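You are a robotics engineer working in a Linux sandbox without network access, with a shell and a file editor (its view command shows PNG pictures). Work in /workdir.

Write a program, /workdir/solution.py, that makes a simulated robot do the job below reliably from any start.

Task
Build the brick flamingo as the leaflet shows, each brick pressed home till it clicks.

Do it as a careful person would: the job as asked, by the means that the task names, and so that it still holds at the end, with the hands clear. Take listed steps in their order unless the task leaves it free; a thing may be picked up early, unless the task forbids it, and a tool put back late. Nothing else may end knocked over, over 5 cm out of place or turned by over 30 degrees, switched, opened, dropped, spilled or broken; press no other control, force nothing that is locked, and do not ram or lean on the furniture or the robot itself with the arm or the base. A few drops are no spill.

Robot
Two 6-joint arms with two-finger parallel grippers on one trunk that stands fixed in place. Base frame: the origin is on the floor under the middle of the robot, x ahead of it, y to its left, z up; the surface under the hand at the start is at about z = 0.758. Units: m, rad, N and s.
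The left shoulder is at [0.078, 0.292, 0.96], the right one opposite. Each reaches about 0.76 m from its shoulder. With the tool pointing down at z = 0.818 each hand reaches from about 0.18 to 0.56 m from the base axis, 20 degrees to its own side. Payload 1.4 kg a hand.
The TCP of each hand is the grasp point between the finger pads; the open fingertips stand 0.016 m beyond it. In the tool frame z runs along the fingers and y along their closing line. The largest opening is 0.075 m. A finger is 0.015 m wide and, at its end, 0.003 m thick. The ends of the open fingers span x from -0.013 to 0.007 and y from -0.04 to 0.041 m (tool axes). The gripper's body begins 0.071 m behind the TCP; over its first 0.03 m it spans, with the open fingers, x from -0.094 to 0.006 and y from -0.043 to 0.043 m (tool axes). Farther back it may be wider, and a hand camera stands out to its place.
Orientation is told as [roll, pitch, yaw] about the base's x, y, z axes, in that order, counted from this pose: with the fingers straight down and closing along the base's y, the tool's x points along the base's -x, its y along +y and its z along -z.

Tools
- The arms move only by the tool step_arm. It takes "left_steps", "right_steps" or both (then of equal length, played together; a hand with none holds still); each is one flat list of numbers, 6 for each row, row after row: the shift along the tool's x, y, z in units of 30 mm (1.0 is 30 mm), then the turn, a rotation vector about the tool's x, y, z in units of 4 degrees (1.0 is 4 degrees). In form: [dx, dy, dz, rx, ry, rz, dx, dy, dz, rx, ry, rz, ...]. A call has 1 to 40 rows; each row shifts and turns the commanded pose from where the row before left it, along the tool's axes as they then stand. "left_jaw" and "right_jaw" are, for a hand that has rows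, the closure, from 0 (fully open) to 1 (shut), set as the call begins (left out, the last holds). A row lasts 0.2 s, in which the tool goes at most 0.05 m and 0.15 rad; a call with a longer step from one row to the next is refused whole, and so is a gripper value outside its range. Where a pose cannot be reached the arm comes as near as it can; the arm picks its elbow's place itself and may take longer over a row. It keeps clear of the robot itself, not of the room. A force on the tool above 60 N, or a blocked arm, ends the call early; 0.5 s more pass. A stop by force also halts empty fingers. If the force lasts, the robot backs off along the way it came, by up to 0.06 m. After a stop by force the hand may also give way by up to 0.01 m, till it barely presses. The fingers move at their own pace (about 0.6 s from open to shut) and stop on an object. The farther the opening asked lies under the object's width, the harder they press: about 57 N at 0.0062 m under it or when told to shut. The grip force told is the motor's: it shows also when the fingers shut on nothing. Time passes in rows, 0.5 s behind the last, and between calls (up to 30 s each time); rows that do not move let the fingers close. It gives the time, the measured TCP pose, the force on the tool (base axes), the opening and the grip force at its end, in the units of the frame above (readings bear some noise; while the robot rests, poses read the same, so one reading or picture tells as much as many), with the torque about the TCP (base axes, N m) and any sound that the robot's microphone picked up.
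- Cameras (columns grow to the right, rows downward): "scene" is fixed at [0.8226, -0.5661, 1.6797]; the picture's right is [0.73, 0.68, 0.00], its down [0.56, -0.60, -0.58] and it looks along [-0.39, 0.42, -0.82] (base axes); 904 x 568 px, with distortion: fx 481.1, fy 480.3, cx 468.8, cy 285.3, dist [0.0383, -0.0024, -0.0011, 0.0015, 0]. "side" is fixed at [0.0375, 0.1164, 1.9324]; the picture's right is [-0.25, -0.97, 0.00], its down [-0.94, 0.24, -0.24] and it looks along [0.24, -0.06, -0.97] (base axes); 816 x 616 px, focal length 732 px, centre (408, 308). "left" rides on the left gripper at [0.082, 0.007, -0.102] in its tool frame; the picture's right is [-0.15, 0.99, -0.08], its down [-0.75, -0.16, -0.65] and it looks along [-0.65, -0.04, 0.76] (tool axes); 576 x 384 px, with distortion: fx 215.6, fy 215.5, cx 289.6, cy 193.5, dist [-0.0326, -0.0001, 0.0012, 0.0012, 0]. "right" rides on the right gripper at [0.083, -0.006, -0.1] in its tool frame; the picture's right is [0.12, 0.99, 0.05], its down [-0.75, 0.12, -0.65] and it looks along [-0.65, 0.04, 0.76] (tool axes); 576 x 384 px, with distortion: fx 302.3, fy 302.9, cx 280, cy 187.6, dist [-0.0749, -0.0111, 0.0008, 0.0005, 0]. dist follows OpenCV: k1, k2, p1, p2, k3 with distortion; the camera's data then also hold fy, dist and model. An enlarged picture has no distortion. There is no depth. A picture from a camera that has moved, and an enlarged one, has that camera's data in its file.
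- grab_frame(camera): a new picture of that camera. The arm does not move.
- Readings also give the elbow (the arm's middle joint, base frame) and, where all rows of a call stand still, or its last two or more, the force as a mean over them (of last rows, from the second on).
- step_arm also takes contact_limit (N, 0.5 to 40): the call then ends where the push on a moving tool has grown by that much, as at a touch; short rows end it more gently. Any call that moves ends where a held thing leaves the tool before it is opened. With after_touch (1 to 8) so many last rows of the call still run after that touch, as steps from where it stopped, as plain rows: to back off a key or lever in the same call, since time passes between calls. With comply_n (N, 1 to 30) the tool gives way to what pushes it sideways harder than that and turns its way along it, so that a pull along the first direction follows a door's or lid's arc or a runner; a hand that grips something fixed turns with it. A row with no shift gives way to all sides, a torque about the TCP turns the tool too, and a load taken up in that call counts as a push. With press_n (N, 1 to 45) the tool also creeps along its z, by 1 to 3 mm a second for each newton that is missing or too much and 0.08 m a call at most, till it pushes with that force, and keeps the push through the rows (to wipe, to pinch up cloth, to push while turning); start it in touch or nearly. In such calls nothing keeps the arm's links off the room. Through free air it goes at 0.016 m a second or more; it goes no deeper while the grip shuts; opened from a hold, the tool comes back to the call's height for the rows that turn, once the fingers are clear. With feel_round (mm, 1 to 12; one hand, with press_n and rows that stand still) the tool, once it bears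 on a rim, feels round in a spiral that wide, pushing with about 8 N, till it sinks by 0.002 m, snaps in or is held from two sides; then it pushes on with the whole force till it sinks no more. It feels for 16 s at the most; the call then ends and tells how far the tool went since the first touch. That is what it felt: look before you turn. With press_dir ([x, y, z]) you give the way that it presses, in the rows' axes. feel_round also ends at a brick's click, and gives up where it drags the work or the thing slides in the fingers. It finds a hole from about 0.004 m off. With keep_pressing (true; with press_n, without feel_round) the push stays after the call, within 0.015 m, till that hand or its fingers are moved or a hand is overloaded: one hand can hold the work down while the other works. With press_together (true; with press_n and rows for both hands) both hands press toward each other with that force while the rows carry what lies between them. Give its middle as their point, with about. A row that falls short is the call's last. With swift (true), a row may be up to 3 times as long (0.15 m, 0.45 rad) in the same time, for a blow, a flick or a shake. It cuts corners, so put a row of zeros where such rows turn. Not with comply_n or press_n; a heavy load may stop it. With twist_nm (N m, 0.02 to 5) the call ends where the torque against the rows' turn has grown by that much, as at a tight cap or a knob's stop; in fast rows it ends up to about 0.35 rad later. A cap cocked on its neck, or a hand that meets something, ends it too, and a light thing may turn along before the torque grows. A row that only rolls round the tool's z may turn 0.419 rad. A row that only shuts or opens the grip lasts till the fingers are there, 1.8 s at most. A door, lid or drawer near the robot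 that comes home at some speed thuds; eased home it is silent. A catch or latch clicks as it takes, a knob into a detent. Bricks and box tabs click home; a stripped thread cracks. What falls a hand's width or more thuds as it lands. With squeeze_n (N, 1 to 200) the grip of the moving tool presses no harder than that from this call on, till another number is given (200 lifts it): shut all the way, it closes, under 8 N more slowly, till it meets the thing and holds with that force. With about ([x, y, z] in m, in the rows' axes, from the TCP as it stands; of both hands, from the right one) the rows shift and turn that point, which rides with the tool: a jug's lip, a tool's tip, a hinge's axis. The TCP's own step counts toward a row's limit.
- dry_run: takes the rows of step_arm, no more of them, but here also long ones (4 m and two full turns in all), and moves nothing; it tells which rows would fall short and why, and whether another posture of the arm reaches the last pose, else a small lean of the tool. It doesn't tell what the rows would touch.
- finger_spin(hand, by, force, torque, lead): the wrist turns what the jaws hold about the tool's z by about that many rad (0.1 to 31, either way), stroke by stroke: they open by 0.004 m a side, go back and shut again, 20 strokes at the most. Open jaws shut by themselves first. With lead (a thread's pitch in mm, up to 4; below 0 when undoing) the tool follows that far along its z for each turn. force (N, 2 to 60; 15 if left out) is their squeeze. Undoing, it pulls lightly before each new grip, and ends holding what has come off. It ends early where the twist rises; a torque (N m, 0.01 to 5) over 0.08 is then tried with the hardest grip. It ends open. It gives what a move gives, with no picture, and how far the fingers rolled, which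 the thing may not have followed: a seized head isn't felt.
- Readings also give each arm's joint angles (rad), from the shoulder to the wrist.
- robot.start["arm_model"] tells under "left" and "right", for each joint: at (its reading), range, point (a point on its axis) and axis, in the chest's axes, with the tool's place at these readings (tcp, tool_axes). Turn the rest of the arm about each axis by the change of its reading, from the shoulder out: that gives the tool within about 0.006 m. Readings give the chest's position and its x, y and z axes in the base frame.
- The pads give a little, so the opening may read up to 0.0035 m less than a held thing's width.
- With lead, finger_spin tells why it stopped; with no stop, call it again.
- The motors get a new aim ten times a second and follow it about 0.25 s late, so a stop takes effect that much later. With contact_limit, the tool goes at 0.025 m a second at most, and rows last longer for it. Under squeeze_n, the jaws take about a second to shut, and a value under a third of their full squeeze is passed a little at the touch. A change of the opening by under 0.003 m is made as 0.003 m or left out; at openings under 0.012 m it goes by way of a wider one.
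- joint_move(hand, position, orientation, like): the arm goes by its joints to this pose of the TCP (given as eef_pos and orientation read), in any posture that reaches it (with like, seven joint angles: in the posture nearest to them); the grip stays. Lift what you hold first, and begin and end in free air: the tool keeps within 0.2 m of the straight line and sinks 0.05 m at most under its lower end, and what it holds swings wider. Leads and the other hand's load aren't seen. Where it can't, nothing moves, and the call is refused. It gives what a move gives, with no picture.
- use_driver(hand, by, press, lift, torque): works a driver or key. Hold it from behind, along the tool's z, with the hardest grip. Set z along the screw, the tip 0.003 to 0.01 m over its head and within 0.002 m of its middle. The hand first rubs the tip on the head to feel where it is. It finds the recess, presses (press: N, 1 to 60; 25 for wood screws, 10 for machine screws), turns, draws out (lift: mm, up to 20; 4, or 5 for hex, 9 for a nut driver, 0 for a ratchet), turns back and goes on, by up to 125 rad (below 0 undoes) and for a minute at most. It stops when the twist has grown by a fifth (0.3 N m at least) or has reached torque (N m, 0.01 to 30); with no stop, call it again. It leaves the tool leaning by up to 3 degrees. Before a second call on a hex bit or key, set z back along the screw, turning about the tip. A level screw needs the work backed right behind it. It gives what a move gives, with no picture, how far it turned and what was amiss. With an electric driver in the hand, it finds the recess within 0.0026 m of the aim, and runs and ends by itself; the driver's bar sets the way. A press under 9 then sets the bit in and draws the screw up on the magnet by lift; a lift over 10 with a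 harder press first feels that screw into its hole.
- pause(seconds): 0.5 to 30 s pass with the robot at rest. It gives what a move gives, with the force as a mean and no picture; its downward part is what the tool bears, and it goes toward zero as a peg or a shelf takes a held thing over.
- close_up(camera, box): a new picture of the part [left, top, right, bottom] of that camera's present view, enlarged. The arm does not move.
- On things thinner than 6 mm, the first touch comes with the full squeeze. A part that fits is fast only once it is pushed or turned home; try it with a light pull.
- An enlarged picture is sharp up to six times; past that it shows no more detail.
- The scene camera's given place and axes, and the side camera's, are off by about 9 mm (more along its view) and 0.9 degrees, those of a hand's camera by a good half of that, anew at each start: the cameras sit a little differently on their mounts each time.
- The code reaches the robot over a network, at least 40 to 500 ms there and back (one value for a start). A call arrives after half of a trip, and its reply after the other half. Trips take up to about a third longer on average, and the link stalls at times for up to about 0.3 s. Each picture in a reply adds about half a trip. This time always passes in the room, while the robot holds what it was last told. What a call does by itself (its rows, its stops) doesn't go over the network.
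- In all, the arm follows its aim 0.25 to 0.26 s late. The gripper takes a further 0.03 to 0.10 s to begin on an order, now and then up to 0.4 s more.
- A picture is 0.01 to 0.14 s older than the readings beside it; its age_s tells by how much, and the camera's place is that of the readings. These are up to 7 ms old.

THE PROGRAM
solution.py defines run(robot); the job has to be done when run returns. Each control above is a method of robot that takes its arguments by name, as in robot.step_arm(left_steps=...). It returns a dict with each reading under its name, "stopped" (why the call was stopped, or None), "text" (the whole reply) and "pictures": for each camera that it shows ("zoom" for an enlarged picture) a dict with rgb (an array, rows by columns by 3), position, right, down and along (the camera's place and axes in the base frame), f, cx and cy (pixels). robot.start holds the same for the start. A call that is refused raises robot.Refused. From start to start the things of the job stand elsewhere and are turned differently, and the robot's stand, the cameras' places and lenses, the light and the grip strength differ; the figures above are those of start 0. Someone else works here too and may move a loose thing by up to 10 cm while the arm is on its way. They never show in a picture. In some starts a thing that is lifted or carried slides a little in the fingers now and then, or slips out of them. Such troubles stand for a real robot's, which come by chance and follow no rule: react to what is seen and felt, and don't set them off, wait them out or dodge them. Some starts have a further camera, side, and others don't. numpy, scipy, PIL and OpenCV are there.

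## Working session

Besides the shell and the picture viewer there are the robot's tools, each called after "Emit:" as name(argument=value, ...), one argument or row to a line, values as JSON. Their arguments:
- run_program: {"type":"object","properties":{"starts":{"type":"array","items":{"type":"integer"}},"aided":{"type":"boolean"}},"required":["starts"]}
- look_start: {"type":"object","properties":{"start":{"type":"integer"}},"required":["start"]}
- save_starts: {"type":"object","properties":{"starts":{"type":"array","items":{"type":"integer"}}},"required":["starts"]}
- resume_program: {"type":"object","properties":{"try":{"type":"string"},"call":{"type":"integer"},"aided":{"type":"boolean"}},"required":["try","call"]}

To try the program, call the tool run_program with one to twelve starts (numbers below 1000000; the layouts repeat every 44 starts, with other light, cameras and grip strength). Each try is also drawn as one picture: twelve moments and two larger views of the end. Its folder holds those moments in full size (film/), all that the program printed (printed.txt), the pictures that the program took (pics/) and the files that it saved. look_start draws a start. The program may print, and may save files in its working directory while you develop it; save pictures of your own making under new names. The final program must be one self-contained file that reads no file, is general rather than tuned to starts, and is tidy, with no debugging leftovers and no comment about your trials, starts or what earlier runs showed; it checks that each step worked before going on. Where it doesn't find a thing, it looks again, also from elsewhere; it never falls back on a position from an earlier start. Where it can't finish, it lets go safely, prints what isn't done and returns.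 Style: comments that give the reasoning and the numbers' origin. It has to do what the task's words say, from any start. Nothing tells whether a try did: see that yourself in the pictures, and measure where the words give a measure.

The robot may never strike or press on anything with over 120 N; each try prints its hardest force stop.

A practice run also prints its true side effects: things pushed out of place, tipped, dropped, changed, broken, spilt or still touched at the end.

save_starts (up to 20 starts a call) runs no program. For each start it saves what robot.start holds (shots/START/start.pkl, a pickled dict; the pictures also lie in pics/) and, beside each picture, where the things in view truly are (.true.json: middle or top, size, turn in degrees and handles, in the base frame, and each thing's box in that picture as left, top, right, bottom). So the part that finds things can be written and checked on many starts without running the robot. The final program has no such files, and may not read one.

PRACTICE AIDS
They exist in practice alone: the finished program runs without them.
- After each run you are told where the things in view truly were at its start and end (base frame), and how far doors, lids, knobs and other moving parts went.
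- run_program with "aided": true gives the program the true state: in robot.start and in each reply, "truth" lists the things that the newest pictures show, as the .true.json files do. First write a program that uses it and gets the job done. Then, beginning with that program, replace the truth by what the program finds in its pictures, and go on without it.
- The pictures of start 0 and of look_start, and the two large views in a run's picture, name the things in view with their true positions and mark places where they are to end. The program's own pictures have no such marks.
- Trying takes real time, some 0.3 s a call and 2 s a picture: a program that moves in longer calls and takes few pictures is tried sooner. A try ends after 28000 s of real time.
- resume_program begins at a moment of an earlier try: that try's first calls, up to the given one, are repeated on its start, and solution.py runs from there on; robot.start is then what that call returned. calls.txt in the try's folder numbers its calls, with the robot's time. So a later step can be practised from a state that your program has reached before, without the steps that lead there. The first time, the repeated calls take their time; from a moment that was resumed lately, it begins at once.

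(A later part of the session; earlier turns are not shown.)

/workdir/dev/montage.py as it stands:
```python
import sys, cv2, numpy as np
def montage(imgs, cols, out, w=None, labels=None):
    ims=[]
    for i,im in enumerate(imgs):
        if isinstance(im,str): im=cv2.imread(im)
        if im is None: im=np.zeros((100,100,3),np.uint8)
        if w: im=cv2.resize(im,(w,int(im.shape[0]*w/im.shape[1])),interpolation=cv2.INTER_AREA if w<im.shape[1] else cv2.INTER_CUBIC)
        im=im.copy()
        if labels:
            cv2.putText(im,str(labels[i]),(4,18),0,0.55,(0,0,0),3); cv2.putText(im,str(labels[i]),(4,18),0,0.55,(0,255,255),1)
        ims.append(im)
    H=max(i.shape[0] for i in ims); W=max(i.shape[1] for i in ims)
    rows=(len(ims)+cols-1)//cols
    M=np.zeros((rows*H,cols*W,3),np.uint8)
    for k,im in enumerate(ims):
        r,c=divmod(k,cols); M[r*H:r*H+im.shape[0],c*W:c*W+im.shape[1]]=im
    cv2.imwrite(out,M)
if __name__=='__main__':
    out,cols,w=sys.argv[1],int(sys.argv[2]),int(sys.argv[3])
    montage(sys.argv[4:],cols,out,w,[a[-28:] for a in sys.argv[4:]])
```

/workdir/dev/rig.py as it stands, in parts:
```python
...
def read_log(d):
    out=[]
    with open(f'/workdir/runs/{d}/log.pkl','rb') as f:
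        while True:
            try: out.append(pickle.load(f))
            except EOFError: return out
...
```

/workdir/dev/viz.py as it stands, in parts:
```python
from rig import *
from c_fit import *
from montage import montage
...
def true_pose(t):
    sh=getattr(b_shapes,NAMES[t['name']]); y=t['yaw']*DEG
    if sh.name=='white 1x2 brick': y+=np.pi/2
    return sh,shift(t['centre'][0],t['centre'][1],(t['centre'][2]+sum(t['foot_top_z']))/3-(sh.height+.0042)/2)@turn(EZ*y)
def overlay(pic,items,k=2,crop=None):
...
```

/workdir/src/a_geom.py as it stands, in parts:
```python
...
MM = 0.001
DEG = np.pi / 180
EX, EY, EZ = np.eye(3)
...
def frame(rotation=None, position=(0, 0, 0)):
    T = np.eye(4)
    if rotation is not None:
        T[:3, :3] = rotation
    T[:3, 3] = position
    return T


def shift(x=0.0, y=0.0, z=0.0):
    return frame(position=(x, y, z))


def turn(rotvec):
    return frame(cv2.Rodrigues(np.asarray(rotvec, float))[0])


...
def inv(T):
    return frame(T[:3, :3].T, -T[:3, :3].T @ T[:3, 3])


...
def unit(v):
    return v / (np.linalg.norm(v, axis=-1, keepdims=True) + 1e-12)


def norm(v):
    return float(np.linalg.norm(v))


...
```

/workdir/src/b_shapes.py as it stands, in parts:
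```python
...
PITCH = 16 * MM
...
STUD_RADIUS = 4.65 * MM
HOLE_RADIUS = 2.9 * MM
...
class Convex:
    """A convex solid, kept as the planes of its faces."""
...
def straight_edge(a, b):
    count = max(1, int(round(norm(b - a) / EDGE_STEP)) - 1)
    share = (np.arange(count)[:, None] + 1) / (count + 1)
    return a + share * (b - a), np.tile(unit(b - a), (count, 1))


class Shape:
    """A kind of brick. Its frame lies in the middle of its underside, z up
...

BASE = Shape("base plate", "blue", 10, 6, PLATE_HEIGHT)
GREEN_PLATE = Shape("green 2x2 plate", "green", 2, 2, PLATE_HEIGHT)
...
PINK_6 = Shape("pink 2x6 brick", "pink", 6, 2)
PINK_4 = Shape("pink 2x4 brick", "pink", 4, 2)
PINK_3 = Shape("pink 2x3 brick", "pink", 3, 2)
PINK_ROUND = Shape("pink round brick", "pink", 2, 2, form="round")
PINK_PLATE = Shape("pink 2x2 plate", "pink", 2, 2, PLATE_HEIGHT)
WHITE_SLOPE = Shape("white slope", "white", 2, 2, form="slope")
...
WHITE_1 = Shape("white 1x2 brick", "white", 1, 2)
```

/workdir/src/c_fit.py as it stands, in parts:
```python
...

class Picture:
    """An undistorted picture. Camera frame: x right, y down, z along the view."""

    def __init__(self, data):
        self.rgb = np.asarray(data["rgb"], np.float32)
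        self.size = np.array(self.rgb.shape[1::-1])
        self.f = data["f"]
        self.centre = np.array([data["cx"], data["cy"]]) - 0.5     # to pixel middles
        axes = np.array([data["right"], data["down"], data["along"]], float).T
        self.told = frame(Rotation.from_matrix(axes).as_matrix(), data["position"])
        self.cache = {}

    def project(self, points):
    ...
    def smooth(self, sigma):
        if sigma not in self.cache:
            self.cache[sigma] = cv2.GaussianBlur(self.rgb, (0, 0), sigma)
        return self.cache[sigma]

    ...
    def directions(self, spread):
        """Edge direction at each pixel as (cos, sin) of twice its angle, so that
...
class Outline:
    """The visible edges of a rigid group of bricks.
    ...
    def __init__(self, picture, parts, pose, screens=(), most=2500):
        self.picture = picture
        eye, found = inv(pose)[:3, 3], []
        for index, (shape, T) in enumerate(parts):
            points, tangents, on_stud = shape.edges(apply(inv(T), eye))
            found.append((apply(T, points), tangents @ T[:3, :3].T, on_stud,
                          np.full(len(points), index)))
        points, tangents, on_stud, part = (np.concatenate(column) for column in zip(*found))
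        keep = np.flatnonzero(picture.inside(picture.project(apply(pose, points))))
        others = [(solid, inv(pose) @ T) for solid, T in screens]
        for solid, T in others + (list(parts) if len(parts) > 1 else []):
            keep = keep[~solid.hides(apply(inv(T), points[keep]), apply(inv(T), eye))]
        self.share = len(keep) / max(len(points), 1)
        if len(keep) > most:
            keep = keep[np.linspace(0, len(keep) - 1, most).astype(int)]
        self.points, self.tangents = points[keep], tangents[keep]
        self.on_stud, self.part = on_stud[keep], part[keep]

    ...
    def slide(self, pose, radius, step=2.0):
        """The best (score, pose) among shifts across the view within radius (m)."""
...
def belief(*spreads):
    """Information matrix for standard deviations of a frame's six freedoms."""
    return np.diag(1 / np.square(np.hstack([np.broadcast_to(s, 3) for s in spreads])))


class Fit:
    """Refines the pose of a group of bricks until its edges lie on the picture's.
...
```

Emit:
run_program(
  starts=[6,8,15,24],
  aided=true,
)

```text
start 6: the program ran to its end; ended at 14 s after 21 calls; force stops 0; side effects: none; picture: runs/009_start6/film.png
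truly, at the start (base frame, m): light blue base plate middle [0.458, 0.025, 0.766], turned -74.0 degrees; light green two-by-two building plate middle [0.398, 0.282, 0.771], turned -75.0 degrees; orange round brick middle [0.499, 0.184, 0.777], turned 55.0 degrees; orange round brick middle [0.312, 0.068, 0.772], turned -99.0 degrees; orange round brick middle [0.675, -0.242, 0.777], turned 111.0 degrees; orange round brick middle [0.349, -0.138, 0.772], turned -164.0 degrees; pink two-by-six brick middle [0.636, 0.394, 0.775], turned 20.0 degrees; pink two-by-four brick middle [0.443, -0.474, 0.772], turned 88.0 degrees; white two-by-two sloped brick middle [0.336, 0.198, 0.777], turned -156.0 degrees; pink round brick middle [0.557, 0.074, 0.772], turned -30.0 degrees; red two-by-two sloped brick middle [0.449, -0.113, 0.772], turned -166.0 degrees; pink round brick middle [0.436, -0.176, 0.777], turned 1.0 degrees; pink two-by-three brick middle [0.577, -0.049, 0.772], turned 128.0 degrees; white one-by-two brick middle [0.38, -0.033, 0.772], turned -52.0 degrees; black two-by-two sloped brick middle [0.521, -0.105, 0.772], turned 176.0 degrees; pink two-by-two building plate middle [0.55, -0.344, 0.771], turned 6.0 degrees
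truly, at the end (base frame, m): light blue base plate middle [0.458, 0.025, 0.766], turned -74.0 degrees; light green two-by-two building plate middle [0.398, 0.282, 0.771], turned -75.0 degrees; orange round brick middle [0.499, 0.184, 0.777], turned 55.0 degrees; orange round brick middle [0.312, 0.068, 0.772], turned -99.0 degrees; orange round brick middle [0.675, -0.242, 0.777], turned 111.0 degrees; orange round brick middle [0.349, -0.138, 0.772], turned -164.0 degrees; pink two-by-six brick middle [0.636, 0.394, 0.775], turned 20.0 degrees; pink two-by-four brick middle [0.443, -0.474, 0.772], turned 88.0 degrees; white two-by-two sloped brick middle [0.336, 0.198, 0.777], turned -156.0 degrees; pink round brick middle [0.557, 0.074, 0.772], turned -30.0 degrees; red two-by-two sloped brick middle [0.449, -0.113, 0.772], turned -166.0 degrees; pink round brick middle [0.436, -0.176, 0.777], turned 1.0 degrees; pink two-by-three brick middle [0.577, -0.049, 0.772], turned 128.0 degrees; white one-by-two brick middle [0.38, -0.033, 0.772], turned -52.0 degrees; black two-by-two sloped brick middle [0.521, -0.105, 0.772], turned 176.0 degrees; pink two-by-two building plate middle [0.55, -0.344, 0.771], turned 6.0 degrees

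start 8: the program ran to its end; ended at 23 s after 21 calls; force stops 0; side effects: none; picture: runs/009_start8/film.png
truly, at the start (base frame, m): light blue base plate middle [0.542, 0.07, 0.759], turned -80.0 degrees; light green two-by-two building plate middle [0.454, -0.213, 0.764], turned 22.0 degrees; orange round brick middle [0.531, 0.572, 0.766], turned -59.0 degrees; orange round brick middle [0.334, 0.415, 0.766], turned -37.0 degrees; orange round brick middle [0.371, -0.233, 0.766], turned 160.0 degrees; orange round brick middle [0.409, -0.319, 0.771], turned 106.0 degrees; pink two-by-six brick middle [0.581, 0.404, 0.771], turned 93.0 degrees; pink two-by-four brick middle [0.643, -0.437, 0.766], turned -28.0 degrees; white two-by-two sloped brick middle [0.485, 0.206, 0.766], turned 144.0 degrees; pink round brick middle [0.371, 0.548, 0.766], turned 96.0 degrees; red two-by-two sloped brick middle [0.39, 0.007, 0.766], turned -117.0 degrees; pink round brick middle [0.369, -0.092, 0.766], turned 14.0 degrees; pink two-by-three brick middle [0.459, -0.138, 0.771], turned 165.0 degrees; white one-by-two brick middle [0.544, 0.207, 0.766], turned 22.0 degrees; black two-by-two sloped brick middle [0.399, 0.136, 0.766], turned 41.0 degrees; pink two-by-two building plate middle [0.489, 0.407, 0.764], turned 5.0 degrees
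truly, at the end (base frame, m): light blue base plate middle [0.542, 0.07, 0.759], turned -80.0 degrees; light green two-by-two building plate middle [0.454, -0.213, 0.764], turned 22.0 degrees; orange round brick middle [0.531, 0.572, 0.766], turned -59.0 degrees; orange round brick middle [0.334, 0.415, 0.766], turned -37.0 degrees; orange round brick middle [0.371, -0.233, 0.766], turned 160.0 degrees; orange round brick middle [0.409, -0.319, 0.771], turned 106.0 degrees; pink two-by-six brick middle [0.581, 0.404, 0.771], turned 93.0 degrees; pink two-by-four brick middle [0.643, -0.437, 0.766], turned -28.0 degrees; white two-by-two sloped brick middle [0.485, 0.206, 0.766], turned 144.0 degrees; pink round brick middle [0.371, 0.548, 0.766], turned 96.0 degrees; red two-by-two sloped brick middle [0.39, 0.007, 0.766], turned -117.0 degrees; pink round brick middle [0.369, -0.092, 0.766], turned 14.0 degrees; pink two-by-three brick middle [0.459, -0.138, 0.771], turned 165.0 degrees; white one-by-two brick middle [0.544, 0.207, 0.766], turned 22.0 degrees; black two-by-two sloped brick middle [0.399, 0.136, 0.766], turned 41.0 degrees; pink two-by-two building plate middle [0.489, 0.407, 0.764], turned 5.0 degrees

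start 15: the program ran to its end; ended at 9 s after 17 calls; force stops 0; side effects: none; picture: runs/009_start15/film.png
truly, at the start (base frame, m): light blue base plate middle [0.501, -0.11, 0.769], turned -100.0 degrees; light green two-by-two building plate middle [0.535, 0.18, 0.774], turned -172.0 degrees; orange round brick middle [0.38, 0.207, 0.776], turned 60.0 degrees; orange round brick middle [0.391, -0.137, 0.776], turned -123.0 degrees; orange round brick middle [0.329, -0.201, 0.776], turned -21.0 degrees; orange round brick middle [0.517, -0.513, 0.781], turned 155.0 degrees; pink two-by-six brick middle [0.601, 0.214, 0.781], turned -32.0 degrees; pink two-by-four brick middle [0.515, -0.369, 0.781], turned 36.0 degrees; white two-by-two sloped brick middle [0.423, 0.0, 0.776], turned 103.0 degrees; pink round brick middle [0.358, -0.025, 0.776], turned 16.0 degrees; red two-by-two sloped brick middle [0.294, -0.442, 0.776], turned -36.0 degrees; pink round brick middle [0.611, -0.562, 0.781], turned 84.0 degrees; pink two-by-three brick middle [0.472, -0.255, 0.776], turned -141.0 degrees; white one-by-two brick middle [0.365, 0.052, 0.776], turned -96.0 degrees; black two-by-two sloped brick middle [0.476, 0.229, 0.781], turned -149.0 degrees; pink two-by-two building plate middle [0.292, -0.379, 0.769], turned 175.0 degrees
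truly, at the end (base frame, m): light blue base plate middle [0.501, -0.11, 0.769], turned -100.0 degrees; light green two-by-two building plate middle [0.535, 0.18, 0.774], turned -172.0 degrees; orange round brick middle [0.38, 0.207, 0.776], turned 60.0 degrees; orange round brick middle [0.391, -0.137, 0.776], turned -123.0 degrees; orange round brick middle [0.329, -0.201, 0.776], turned -21.0 degrees; orange round brick middle [0.517, -0.513, 0.781], turned 155.0 degrees; pink two-by-six brick middle [0.601, 0.214, 0.781], turned -32.0 degrees; pink two-by-four brick middle [0.515, -0.369, 0.781], turned 36.0 degrees; white two-by-two sloped brick middle [0.423, 0.0, 0.776], turned 103.0 degrees; pink round brick middle [0.358, -0.025, 0.776], turned 16.0 degrees; red two-by-two sloped brick middle [0.294, -0.442, 0.776], turned -36.0 degrees; pink round brick middle [0.611, -0.562, 0.781], turned 84.0 degrees; pink two-by-three brick middle [0.472, -0.255, 0.776], turned -141.0 degrees; white one-by-two brick middle [0.365, 0.052, 0.776], turned -96.0 degrees; black two-by-two sloped brick middle [0.476, 0.229, 0.781], turned -149.0 degrees; pink two-by-two building plate middle [0.292, -0.379, 0.769], turned 175.0 degrees

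start 24: the program ran to its end; ended at 11 s after 18 calls; force stops 0; side effects: none; picture: runs/009_start24/film.png
truly, at the start (base frame, m): light blue base plate middle [0.479, -0.102, 0.758], turned -95.0 degrees; light green two-by-two building plate middle [0.514, 0.198, 0.763], turned 134.0 degrees; orange round brick middle [0.569, 0.357, 0.764], turned 82.0 degrees; orange round brick middle [0.371, 0.14, 0.764], turned 71.0 degrees; orange round brick middle [0.369, -0.154, 0.764], turned 171.0 degrees; orange round brick middle [0.371, -0.091, 0.764], turned -90.0 degrees; pink two-by-six brick middle [0.576, 0.183, 0.769], turned -93.0 degrees; pink two-by-four brick middle [0.383, -0.344, 0.769], turned 151.0 degrees; white two-by-two sloped brick middle [0.792, 0.186, 0.764], turned 57.0 degrees; pink round brick middle [0.566, -0.013, 0.764], turned -16.0 degrees; red two-by-two sloped brick middle [0.489, -0.312, 0.769], turned 123.0 degrees; pink round brick middle [0.284, -0.358, 0.764], turned 136.0 degrees; pink two-by-three brick middle [0.255, -0.556, 0.764], turned -101.0 degrees; white one-by-two brick middle [0.429, -0.21, 0.764], turned 172.0 degrees; black two-by-two sloped brick middle [0.364, 0.257, 0.764], turned -58.0 degrees; pink two-by-two building plate middle [0.312, -0.172, 0.758], turned -58.0 degrees
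truly, at the end (base frame, m): light blue base plate middle [0.479, -0.102, 0.758], turned -95.0 degrees; light green two-by-two building plate middle [0.514, 0.198, 0.763], turned 134.0 degrees; orange round brick middle [0.569, 0.357, 0.764], turned 82.0 degrees; orange round brick middle [0.371, 0.14, 0.764], turned 71.0 degrees; orange round brick middle [0.369, -0.154, 0.764], turned 171.0 degrees; orange round brick middle [0.371, -0.091, 0.764], turned -90.0 degrees; pink two-by-six brick middle [0.576, 0.183, 0.769], turned -93.0 degrees; pink two-by-four brick middle [0.383, -0.344, 0.769], turned 151.0 degrees; white two-by-two sloped brick middle [0.792, 0.186, 0.764], turned 57.0 degrees; pink round brick middle [0.566, -0.013, 0.764], turned -16.0 degrees; red two-by-two sloped brick middle [0.489, -0.312, 0.769], turned 123.0 degrees; pink round brick middle [0.284, -0.358, 0.764], turned 136.0 degrees; pink two-by-three brick middle [0.255, -0.556, 0.764], turned -101.0 degrees; white one-by-two brick middle [0.429, -0.21, 0.764], turned 172.0 degrees; black two-by-two sloped brick middle [0.364, 0.257, 0.764], turned -58.0 degrees; pink two-by-two building plate middle [0.312, -0.172, 0.758], turned -58.0 degrees
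```

```bash
cd /workdir && python - <<'EOF'
import re
p='src/b_shapes.py'; s=open(p).read()
s=s.replace('''BASE = Shape(''','''class Finger:
    """One finger in the tool's axes, with its pad in the plane y = 0."""

    # Measured in the hand cameras' pictures (mm): the outline that they see,
    # up the outer edge, over the tip and down the pad's far edge ...
    OUTLINE = [(5.5, 7.5, -7), (6.3, 2.9, 16), (6.3, 0, 16), (-4.8, 0, 16), (-18.6, 0, 0), (-39, 1.8, -20)]
    # ... and cross-sections as (z, far x, thickness); the near side is at x = 6.5.
    SECTIONS = [(16, -5, 3), (-7, -26, 8), (-40, -66, 26)]

    def __init__(self, side):
        nodes = np.array(self.OUTLINE) * [MM, side * MM, MM]
        edges = [straight_edge(a, b) for a, b in zip(nodes, nodes[1:])]
        self.points, self.tangents = (np.vstack(part) for part in zip(*edges))
        rings = [[(x, y, z + 0.5) for x in (7, far - 0.5) for y in (-0.3, thick + 0.5)]
                 for z, far, thick in self.SECTIONS]
        self.pieces = [Convex(np.array(a + b) * [MM, side * MM, MM]) for a, b in zip(rings, rings[1:])]

    def hides(self, points, eye):
        return np.any([piece.hides(points, eye) for piece in self.pieces], axis=0)


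class Jaws:
    """Both fingers at a given opening, in the tool's frame."""

    FINGERS = {side: Finger(side) for side in (1, -1)}

    def __init__(self, gap):
        self.placed = [(finger, side * gap / 2 * EY) for side, finger in self.FINGERS.items()]

    def hides(self, points, eye):
        return np.any([finger.hides(points - at, eye - at) for finger, at in self.placed], axis=0)

    def edges(self, eye):
        points = np.vstack([finger.points + at for finger, at in self.placed])
        return points, np.vstack([finger.tangents for finger, _ in self.placed]), np.zeros(len(points), bool)


BASE = Shape(''',1)
open(p,'w').write(s)
p='src/c_fit.py'; s=open(p).read()
s=s.replace('''    def __init__(self, data):
        self.rgb = np.asarray(data["rgb"], np.float32)
        self.size = np.array(self.rgb.shape[1::-1])
        self.f = data["f"]
        self.centre = np.array([data["cx"], data["cy"]]) - 0.5     # to pixel middles
        axes = np.array([data["right"], data["down"], data["along"]], float).T
        self.told = frame(Rotation.from_matrix(axes).as_matrix(), data["position"])
        self.cache = {}
''','''    def __init__(self, rgb, f, centre, camera, screens=()):
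        self.rgb = np.asarray(rgb, np.float32)
        self.size = np.array(self.rgb.shape[1::-1])
        self.f, self.centre = f, np.asarray(centre, float)
        self.camera = camera                  # best known frame of the camera in the room
        self.screens = list(screens)          # (solid, frame in the camera) of what rides in front
        self.cache = {}
''')
s=s.replace('''class Picture:''','''def told_frame(data):
    """A camera's frame as its data give it: x right, y down, z along the view."""
    axes = np.array([data["right"], data["down"], data["along"]], float).T
    return frame(Rotation.from_matrix(axes).as_matrix(), data["position"])


def picture_from(data, camera=None, screens=()):
    centre = data["cx"] - 0.5, data["cy"] - 0.5        # counted from the first pixel's middle
    return Picture(data["rgb"], data["f"], centre, told_frame(data) if camera is None else camera, screens)


class Picture:''').replace('An undistorted picture. Camera frame: x right, y down, z along the view.','An undistorted picture.')
s=s.replace("for solid, T in screens]","for solid, T in [*screens, *picture.screens]]")
open(p,'w').write(s)
EOF
cat > src/d_find.py <<'EOF'
from c_fit import *


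# ----------------------------------------------------------------------------
# Finding bricks: studs first, then the shape that carries them
# ----------------------------------------------------------------------------

WORK_AREA = np.array([[0.10, -0.80], [0.92, 0.80]])   # the table within the arms' reach
MAP_STEP = 0.6 * MM                                   # pixel size of the view from above
FORMS = (BASE, PINK_6, PINK_4, PINK_3, PINK_ROUND, PINK_PLATE, WHITE_SLOPE, WHITE_1)


def on_level(picture, pixels, height):
    """Where the rays through these pixels meet a level plane."""
    rays = unit(picture.rays(pixels)) @ picture.camera[:3, :3].T
    eye = picture.camera[:3, 3]
    return eye + rays * (height - eye[2]) / np.minimum(rays[..., 2:], -0.3)


def from_above(picture, height, area):
    """The picture as its camera would take it when turned straight down, where
    all stud tops at this height are circles of one size. None if it shows
    nothing of the area."""
    grid = np.stack(np.meshgrid(*[np.linspace(0, n, 5) for n in picture.size]), -1).reshape(-1, 2)
    seen = on_level(picture, grid, height)[:, :2]
    low, high = np.maximum(seen.min(0), area[0]), np.minimum(seen.max(0), area[1])
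    if (high - low).min() < 2 * PITCH:
        return None
    eye = picture.camera[:3, 3]
    camera = frame(np.diag([1.0, -1.0, -1.0]), eye)
    f, centre = (eye[2] - height) / MAP_STEP, np.array([eye[0] - low[0], high[1] - eye[1]]) / MAP_STEP

    def lens(f, centre):
        return np.array([[f, 0, centre[0]], [0, f, centre[1]], [0, 0, 1]])

    warp = lens(picture.f, picture.centre) @ (inv(picture.camera) @ camera)[:3, :3] @ np.linalg.inv(lens(f, centre))
    source = picture.smooth(0.7) if picture.f > 1.5 * f else picture.rgb
    rgb = cv2.warpPerspective(source, warp, tuple(((high - low) / MAP_STEP).astype(int)),
                              flags=cv2.INTER_LINEAR | cv2.WARP_INVERSE_MAP)
    return Picture(rgb, f, centre, camera)


def find_studs(view):
    """Middles (as complex pixel numbers) and strengths of the double rings
    that hollow studs show from above."""
    y, x = np.mgrid[-11:12, -11:12]
    radius, angle = np.hypot(x, y), np.arctan2(y, x)
    rings = sum(np.exp(-0.5 * ((radius - r / MAP_STEP) / 0.7) ** 2) / r for r in (STUD_RADIUS, HOLE_RADIUS))
    field = view.directions(0)
    match = sum(cv2.filter2D(field[..., k], -1, rings / rings.sum() * wave(2 * angle))
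                for k, wave in enumerate((np.cos, np.sin)))
    rows, columns = np.nonzero((match > 0.33) & (match == cv2.dilate(match, np.ones((21, 21)))))
    return columns + 1j * rows, match[rows, columns]


def stud_grids(studs, strength):
    """Groups of studs that stand on one square grid, each as {cell: stud's index}."""
    pitch = PITCH / MAP_STEP
    pairs = np.argwhere(np.triu(np.abs(np.abs(studs[:, None] - studs) / pitch - 1) < 0.17))
    taken = set()
    for i, j in sorted(pairs, key=lambda pair: -strength[pair].min()):
        if i in taken or j in taken:
            continue
        grid, queue, step = {0j: i, 1 + 0j: j}, [0j, 1 + 0j], studs[j] - studs[i]
        for cell in queue:
            for way in (1, 1j, -1, -1j):
                here = studs[grid[cell]]
                ahead = here - studs[grid[cell - way]] if cell - way in grid else step * way
                miss = np.abs(studs - here - ahead)
                if cell + way not in grid and miss.min() < 0.17 * pitch and miss.argmin() not in grid.values():
                    grid[cell + way] = miss.argmin()
                    queue.append(cell + way)
        if len(grid) > 2:
            taken.update(grid.values())
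        yield grid


def placements(grid, studs, strength, view):
    """The (shape, frame in the room) pairs that would explain a grid of studs."""
    options = []
    for shape in FORMS:
        if shape is BASE and len(grid) < 16:
            continue
        own = shape.studs.centres @ [1, 1j]
        cells = np.round((own - own[0]) / PITCH)
        for way in (1, 1j, -1, -1j)[:4 // shape.symmetry]:
            for origin in {seen - cell * way for seen in grid for cell in cells}:
                pairs = [(k, grid[at]) for k, at in enumerate(origin + cells * way) if at in grid]
                if len(pairs) >= 2:
                    mine, theirs = np.array(pairs).T
                    support = strength[theirs].sum() - 0.3 * len(pairs) - 0.1 * (len(own) - len(pairs))
                    options.append((support, shape, own[mine], studs[theirs]))
    options.sort(key=lambda option: -option[0])
    for support, shape, own, seen in options[:8]:
        if support > options[0][0] - 0.3:
            # The grid's apparent size tells how far below the camera it lies.
            seen = np.conj(seen - view.centre @ [1, 1j])
            gain, origin = np.polyfit(own, seen, 1)
            middle = origin / abs(gain)
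            place = view.camera[:3, 3] + [middle.real, middle.imag, -view.f / abs(gain) - shape.studs.top]
            yield shape, shift(*place) @ turn(EZ * np.angle(gain))


class Sighting:
    """A brick as one picture shows it."""

    def __init__(self, picture, shape, guess, screens=(), lean=6 * DEG):
        pose = inv(picture.camera) @ guess
        trust = belief(15 * MM, (lean, lean, 10 * DEG))
        self.fit = Fit(picture, [(shape, np.eye(4))], pose, screens, (pose, trust))
        self.shape, self.pose = shape, picture.camera @ self.fit.pose
        outline = self.fit.outline
        self.scores = [outline.score(self.fit.pose, part) for part in (outline.on_stud, ~outline.on_stud)]
        self.score = float(np.mean(self.scores))


def recognise(picture, table, area=WORK_AREA):
    """All bricks that lie studs up in a picture, best first."""
    view = from_above(picture, table + 22 * MM, area)
    if view is None:
        return []
    studs, strength = find_studs(view)
    found = []
    for grid in stud_grids(studs, strength):
        ranked = []
        for shape, guess in placements(grid, studs, strength, view):
            # From afar the grid's size says little; the table's height says more.
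            eye, ray = picture.camera[:3, 3], guess[:3, 3] - picture.camera[:3, 3]
            height = np.clip(guess[2, 3], table - 8 * MM, table + 12 * MM)
            if abs(height - guess[2, 3]) < 0.1 * abs(ray[2]):
                guess[:3, 3] = eye + ray * (height - eye[2]) / ray[2]
                pose = inv(picture.camera) @ guess
                score, pose = Outline(picture, [(shape, np.eye(4))], pose, most=400).slide(pose, 1 * MM, 1.5)
                ranked.append((score, shape, picture.camera @ pose))
        ranked.sort(key=lambda option: -option[0])
        tried = [Sighting(picture, shape, guess) for score, shape, guess in ranked[:4]
                 if score > max(0.2, 0.75 * ranked[0][0])]
        if tried:
            found.append(max(tried, key=lambda sighting: sighting.score))
    return sorted(found, key=lambda sighting: -sighting.score)
EOF
sed -i 's/^from c_fit import \*/from d_find import */' dev/viz.py
cat > /tmp/i.py <<'EOF'
import sys; sys.path.insert(0,'dev')
from viz import *
same=lambda a,b:a.form==b.form and a.height==b.height and (a.half==b.half).all()
ims=[];bad=[]
for d in sys.argv[1:]:
    L=read_log(d); tr=[true_pose(t) for t in L[0][2]['truth']]; table=tr[0][1][2,3]; res={}; fp=[]; t0=time.time(); n=0
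    for name,k,r in L:
        if name!='close_up': continue
        pic=picture_from(r['pictures']['zoom']); n+=1; F=recognise(pic,table)
        cam=k['camera'] if k['camera'] in('scene','side') else 'hand'
        for s in F:
            i=np.argmin([norm((T-s.pose)[:2,3]) for _,T in tr]); e=norm((tr[i][1]-s.pose)[:2,3])
            if e<.035 and same(tr[i][0],s.shape): res.setdefault(cam,{}).setdefault(i,[]).append(s.score)
            elif s.fit.outline.share>.95:
                fp.append((round(s.score,2),s.shape.name,tr[i][0].name if e<.05 else ''))
                if s.score>.45: bad.append((overlay(pic,[(s.fit.outline,s.fit.pose)],3,200),'%.2f %.2f'%tuple(s.scores)))
        ims.append(overlay(pic,[(s.fit.outline,s.fit.pose) for s in F if s.score>.5],1))
    print(d,n,'pics',(time.time()-t0)/n)
    for c in res: print(c,[round(max(res[c].get(i,[0])),2) for i in range(len(tr))])
    print(sorted(fp)[::-1][:6])
montage(ims[:12],3,'view/m1.png',w=500)
if bad: montage([b[0] for b in bad][:28],7,'view/m2.png',labels=[b[1] for b in bad])
EOF
python /tmp/i.py 009_start6 009_start8 009_start15 009_start24 007_start9 007_start25
```

```text
009_start6 19 pics 0.5661331101467735
side [0, 0, 0, 0, 0, 0, 0, 0, 0.92, 0, 0.92, 0, 0, 0.92, 0.88, 0]
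[(0.92, 'white slope', 'black slope'), (0.91, 'white slope', 'black slope'), (0.89, 'white slope', 'black slope'), (0.86, 'pink round brick', ''), (0.86, 'pink round brick', ''), (0.83, 'white slope', '')]
009_start8 19 pics 0.38658805897361354
scene [0, 0, 0, 0, 0.83, 0, 0, 0, 0.86, 0, 0.96, 0, 0.8, 0.92, 0.93, 0]
side [0, 0, 0, 0, 0, 0, 0, 0, 0.89, 0, 0, 0, 0, 0.97, 0.79, 0]
[(0.81, 'white 1x2 brick', 'red slope'), (0.8, 'white 1x2 brick', 'red slope'), (0.43, 'pink round brick', 'pink 2x4 brick'), (0.41, 'white 1x2 brick', 'orange round brick'), (0.37, 'white 1x2 brick', ''), (0.34, 'white slope', '')]
009_start15 15 pics 0.5705676237742107
scene [0, 0, 0, 0.67, 0, 0, 0, 0, 0.86, 0, 0.79, 0.76, 0, 0.95, 0.93, 0]
side [0, 0, 0.92, 0.97, 0, 0, 0, 0, 0.86, 0, 0.8, 0.85, 0, 0.98, 0, 0]
[(0.96, 'pink 2x2 plate', ''), (0.96, 'pink 2x2 plate', ''), (0.95, 'pink 2x2 plate', ''), (0.88, 'white 1x2 brick', 'black slope'), (0.83, 'white 1x2 brick', 'black slope'), (0.79, 'white 1x2 brick', 'black slope')]
009_start24 16 pics 0.547534391283989
scene [0, 0, 0, 0, 0, 1.0, 0, 0, 0.86, 0, 0.91, 0, 0, 0.94, 0.9, 0.86]
side [0, 0, 0, 0, 0, 0, 0, 0, 0.8, 0, 0, 0, 0, 0, 0.76, 0]
[(0.87, 'pink round brick', 'orange round brick'), (0.77, 'pink 2x4 brick', 'pink 2x6 brick'), (0.63, 'pink 2x2 plate', ''), (0.53, 'white slope', 'orange round brick'), (0.53, 'white slope', 'orange round brick'), (0.5, 'white slope', '')]
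007_start9 24 pics 0.31414201855659485
hand [0, 0, 0, 0.44, 0, 0.78, 0.93, 0, 0.61, 0, 0.95, 0.31, 0.94, 1.01, 0.84, 0.75]
[(0.96, 'pink 2x2 plate', ''), (0.87, 'pink 2x2 plate', ''), (0.83, 'white 1x2 brick', ''), (0.79, 'pink 2x2 plate', ''), (0.77, 'pink 2x2 plate', 'pink round brick'), (0.74, 'white 1x2 brick', '')]
007_start25 24 pics 0.28681286176045734
hand [0, 0.53, 0.76, 0.48, 0, 0.59, 0, 0, 0.87, 0.87, 0.92, 0.46, 0, 0.94, 0.75, 0]
[(0.97, 'pink 2x2 plate', ''), (0.87, 'pink 2x2 plate', ''), (0.86, 'white 1x2 brick', ''), (0.84, 'pink 2x2 plate', ''), (0.75, 'pink round brick', ''), (0.73, 'pink 2x2 plate', 'white 1x2 brick')]/workdir/src/d_find.py:99: RuntimeWarning: divide by zero encountered in scalar divide
  middle = origin / abs(gain)
/workdir/src/d_find.py:100: RuntimeWarning: divide by zero encountered in scalar divide
  place = view.camera[:3, 3] + [middle.real, middle.imag, -view.f / abs(gain) - shape.studs.top]
/workdir/src/d_find.py:101: RuntimeWarning: invalid value encountered in matmul
  yield shape, shift(*place) @ turn(EZ * np.angle(gain))
```

```bash
cd /workdir && python - <<'EOF'
p='src/d_find.py'; s=open(p).read()
s=s.replace("gain, origin = np.polyfit(own, seen, 1)","gain, origin = np.linalg.lstsq(np.vander(own, 2), seen, rcond=None)[0]")
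open(p,'w').write(s)
EOF
python /tmp/i.py 009_start6 009_start8 009_start15 009_start24 007_start9 007_start25
```

```text
009_start6 19 pics 0.562496122561003
side [0, 0, 0, 0, 0, 0, 0, 0, 0.92, 0, 0.92, 0, 0, 0.92, 0.88, 0]
[(0.92, 'white slope', 'black slope'), (0.91, 'white slope', 'black slope'), (0.89, 'white slope', 'black slope'), (0.86, 'pink round brick', ''), (0.86, 'pink round brick', ''), (0.83, 'white slope', '')]
009_start8 19 pics 0.386676173461111
scene [0, 0, 0, 0, 0.83, 0, 0, 0, 0.86, 0, 0.96, 0, 0.8, 0.92, 0.93, 0]
side [0, 0, 0, 0, 0, 0, 0, 0, 0.89, 0, 0, 0, 0, 0.97, 0.79, 0]
[(0.81, 'white 1x2 brick', 'red slope'), (0.8, 'white 1x2 brick', 'red slope'), (0.43, 'pink round brick', 'pink 2x4 brick'), (0.41, 'white 1x2 brick', 'orange round brick'), (0.37, 'white 1x2 brick', ''), (0.34, 'white slope', '')]
009_start15 15 pics 0.5753889560699463
scene [0, 0, 0, 0.67, 0, 0, 0, 0, 0.86, 0, 0.79, 0.76, 0, 0.95, 0.93, 0]
side [0, 0, 0.92, 0.97, 0, 0, 0, 0, 0.86, 0, 0.8, 0.85, 0, 0.98, 0, 0]
[(0.96, 'pink 2x2 plate', ''), (0.96, 'pink 2x2 plate', ''), (0.95, 'pink 2x2 plate', ''), (0.88, 'white 1x2 brick', 'black slope'), (0.83, 'white 1x2 brick', 'black slope'), (0.79, 'white 1x2 brick', 'black slope')]
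009_start24 16 pics 0.5431010723114014
scene [0, 0, 0, 0, 0, 1.0, 0, 0, 0.86, 0, 0.91, 0, 0, 0.94, 0.9, 0.86]
side [0, 0, 0, 0, 0, 0, 0, 0, 0.8, 0, 0, 0, 0, 0, 0.76, 0]
[(0.87, 'pink round brick', 'orange round brick'), (0.77, 'pink 2x4 brick', 'pink 2x6 brick'), (0.63, 'pink 2x2 plate', ''), (0.53, 'white slope', 'orange round brick'), (0.53, 'white slope', 'orange round brick'), (0.5, 'white slope', '')]
007_start9 24 pics 0.3078686793645223
hand [0, 0, 0, 0.44, 0, 0.78, 0.93, 0, 0.61, 0, 0.95, 0.31, 0.94, 1.01, 0.84, 0.75]
[(0.96, 'pink 2x2 plate', ''), (0.87, 'pink 2x2 plate', ''), (0.83, 'white 1x2 brick', ''), (0.79, 'pink 2x2 plate', ''), (0.77, 'pink 2x2 plate', 'pink round brick'), (0.74, 'white 1x2 brick', '')]
007_start25 24 pics 0.2799214820067088
hand [0, 0.53, 0.76, 0.48, 0, 0.59, 0, 0, 0.87, 0.87, 0.92, 0.46, 0, 0.94, 0.75, 0]
[(0.97, 'pink 2x2 plate', ''), (0.87, 'pink 2x2 plate', ''), (0.86, 'white 1x2 brick', ''), (0.84, 'pink 2x2 plate', ''), (0.75, 'pink round brick', ''), (0.73, 'pink 2x2 plate', 'white 1x2 brick')]/workdir/src/d_find.py:99: RuntimeWarning: divide by zero encountered in scalar divide
  middle = origin / abs(gain)
/workdir/src/d_find.py:100: RuntimeWarning: divide by zero encountered in scalar divide
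  place = view.camera[:3, 3] + [middle.real, middle.imag, -view.f / abs(gain) - shape.studs.top]
/workdir/src/d_find.py:101: RuntimeWarning: invalid value encountered in matmul
  yield shape, shift(*place) @ turn(EZ * np.angle(gain))
```

View /workdir/view/m1.png

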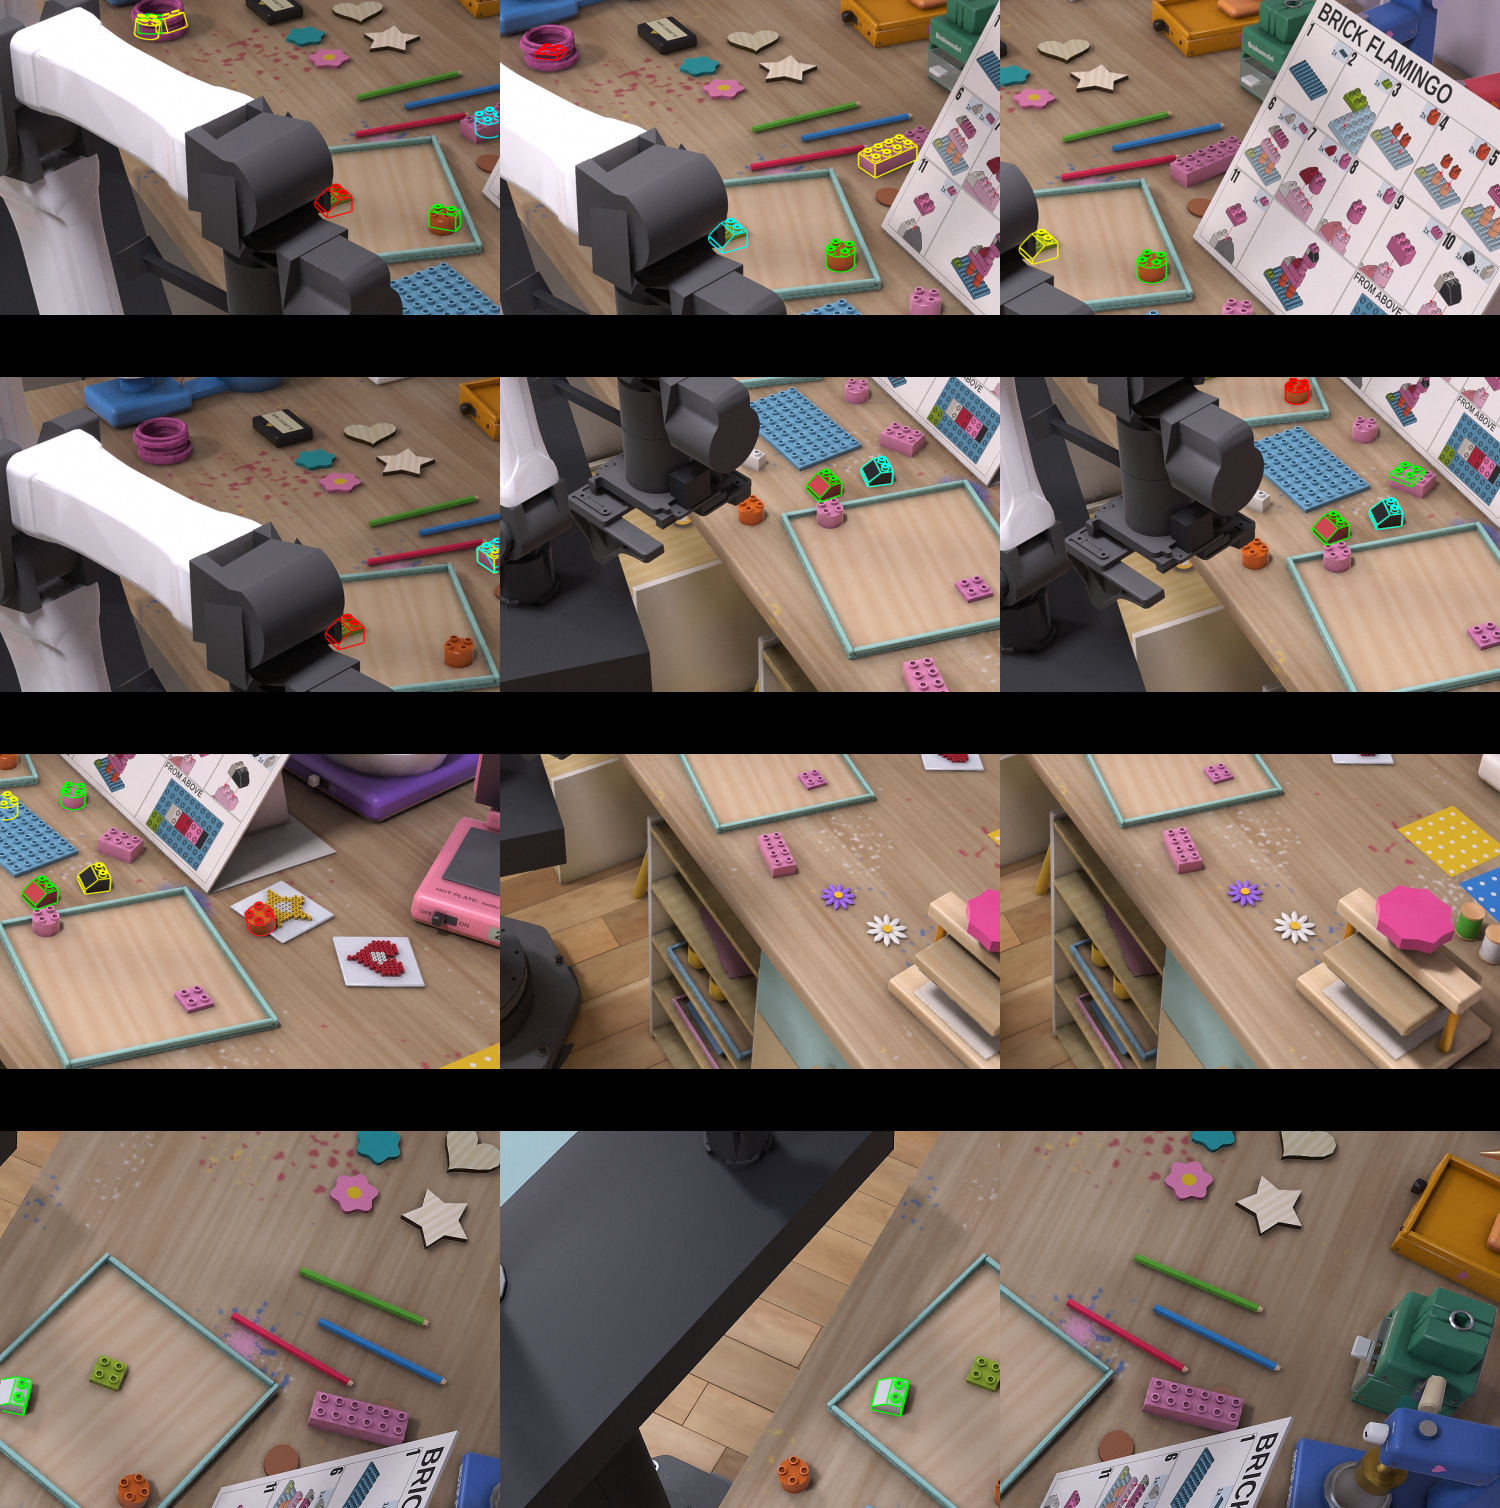

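View /workdir/view/m2.png

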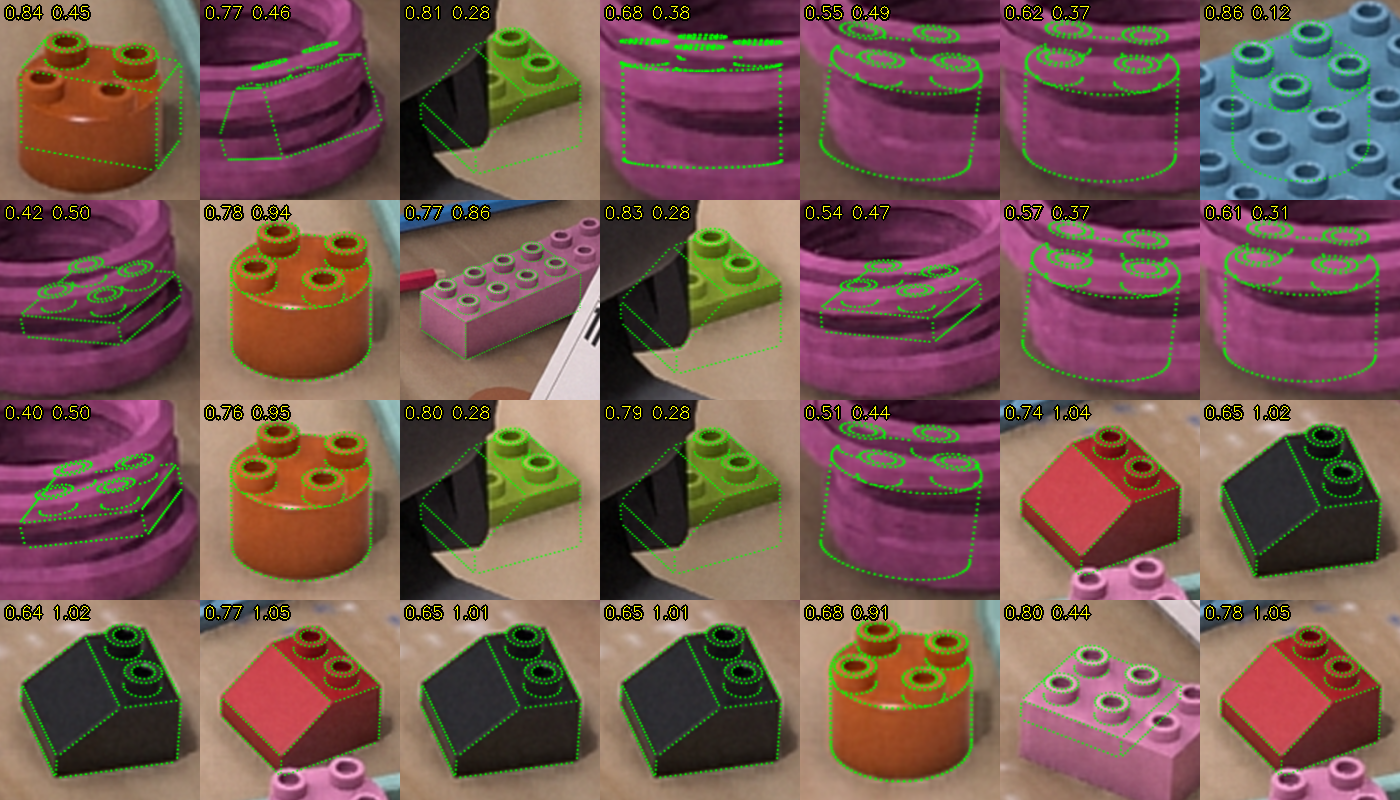

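```bash
cd /workdir && python - <<'EOF'
p='src/d_find.py'; s=open(p).read()
s=s.replace("            seen = np.conj(seen - view.centre @ [1, 1j])\n","")
s=s.replace("    return columns + 1j * rows, match[rows, columns]","    return (np.c_[columns, rows] - view.centre) @ [1, -1j], match[rows, columns]")
s=s.replace('''Middles (as complex pixel numbers) and strengths of the double rings
    that hollow studs show from above.''','''Middles and strengths of the double rings that hollow studs show from
    above; the middles as x + iy, in pixels from the point under the camera.''')
open(p,'w').write(s)
p='/tmp/i.py'; s=open(p).read()
s=s.replace("i=np.argmin([norm((T-s.pose)[:2,3]) for _,T in tr])","i=np.argmin([norm((T-s.pose)[:2,3])+.03*(not same(_,s.shape)) for _,T in tr])").replace("e<.035","e<.06").replace("s.score>.45","s.score>.62")
open(p,'w').write(s)
EOF
python /tmp/i.py 009_start6 009_start8 009_start15 009_start24 007_start9 007_start25
```

```text
009_start6 19 pics 0.6868047965200323
scene [0.93, 0, 0.86, 0, 0.8, 0.8, 0, 0.9, 0, 0.79, 0.33, 0.85, 0.87, 0, 0.92, 0.94]
side [1.01, 0.97, 0.94, 0.93, 0.82, 0.91, 0.95, 0.91, 0.92, 0.92, 0.92, 0.89, 1.01, 0.92, 0.88, 0.93]
[(0.81, 'pink 2x4 brick', ''), (0.73, 'pink 2x6 brick', ''), (0.72, 'pink 2x6 brick', ''), (0.62, 'pink 2x4 brick', ''), (0.62, 'pink 2x2 plate', 'pink 2x3 brick'), (0.61, 'white slope', '')]
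009_start8 19 pics 0.5129980037086889
scene [0.98, 0.97, 0.87, 0.86, 0.89, 0, 0.92, 0.85, 0.86, 0.8, 0.96, 0.87, 0.85, 0.92, 0.93, 0.85]
side [0.98, 0.89, 0.9, 0.91, 0.89, 0.8, 0.85, 0.96, 0.89, 0.85, 0, 0.83, 0.87, 0.97, 0.79, 0.91]
[(0.81, 'white 1x2 brick', 'red slope'), (0.8, 'white 1x2 brick', 'red slope'), (0.43, 'pink round brick', 'pink 2x4 brick'), (0.37, 'white 1x2 brick', ''), (0.34, 'white slope', ''), (0.33, 'white 1x2 brick', 'orange round brick')]
009_start15 15 pics 0.7044259389241536
scene [0.97, 0.93, 0.84, 0.84, 0.85, 0.75, 0.81, 0.9, 0.86, 0.78, 0.79, 0.76, 0.92, 0.95, 0.93, 0.91]
side [0.99, 0.91, 0.92, 0.97, 0.89, 0.91, 0.82, 0.95, 0.86, 0.89, 0.8, 0.85, 0.95, 0.98, 0, 0.94]
[(0.96, 'pink 2x2 plate', ''), (0.96, 'pink 2x2 plate', ''), (0.95, 'pink 2x2 plate', ''), (0.88, 'white 1x2 brick', 'black slope'), (0.83, 'white 1x2 brick', 'black slope'), (0.79, 'white 1x2 brick', 'black slope')]
009_start24 16 pics 0.6919302493333817
scene [0.98, 1.01, 0.87, 0.86, 0.94, 1.0, 0.94, 0.99, 0.86, 0.9, 0.91, 0.86, 0.98, 0.94, 0.9, 0.95]
side [0.98, 0.87, 0.85, 0.9, 0, 0, 0.78, 0, 0.8, 0.86, 0, 0, 0, 0, 0.76, 0]
[(0.77, 'pink 2x4 brick', 'pink 2x6 brick'), (0.66, 'pink 2x6 brick', 'base plate'), (0.63, 'pink 2x2 plate', ''), (0.53, 'white slope', 'orange round brick'), (0.53, 'white slope', 'orange round brick'), (0.51, 'pink round brick', '')]
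007_start9 24 pics 0.4207069178422292
hand [0.85, 1.0, 0.96, 0.87, 0.98, 0.78, 0.93, 0.94, 0.61, 0.93, 0.95, 0.91, 0.97, 1.01, 0.84, 1.01]
[(0.96, 'pink 2x2 plate', ''), (0.87, 'pink 2x2 plate', ''), (0.83, 'white 1x2 brick', ''), (0.79, 'pink 2x2 plate', ''), (0.77, 'pink 2x2 plate', 'pink round brick'), (0.74, 'white 1x2 brick', '')]
007_start25 24 pics 0.36218323310216266
hand [0.68, 1.01, 0.94, 0.64, 1.0, 0.99, 0.96, 1.07, 0.87, 0.91, 0.92, 0.46, 0.89, 0.94, 0.75, 0.97]
[(0.97, 'pink 2x2 plate', ''), (0.87, 'pink 2x2 plate', ''), (0.86, 'white 1x2 brick', ''), (0.84, 'pink 2x2 plate', ''), (0.75, 'pink round brick', ''), (0.73, 'pink 2x2 plate', 'white 1x2 brick')]
```

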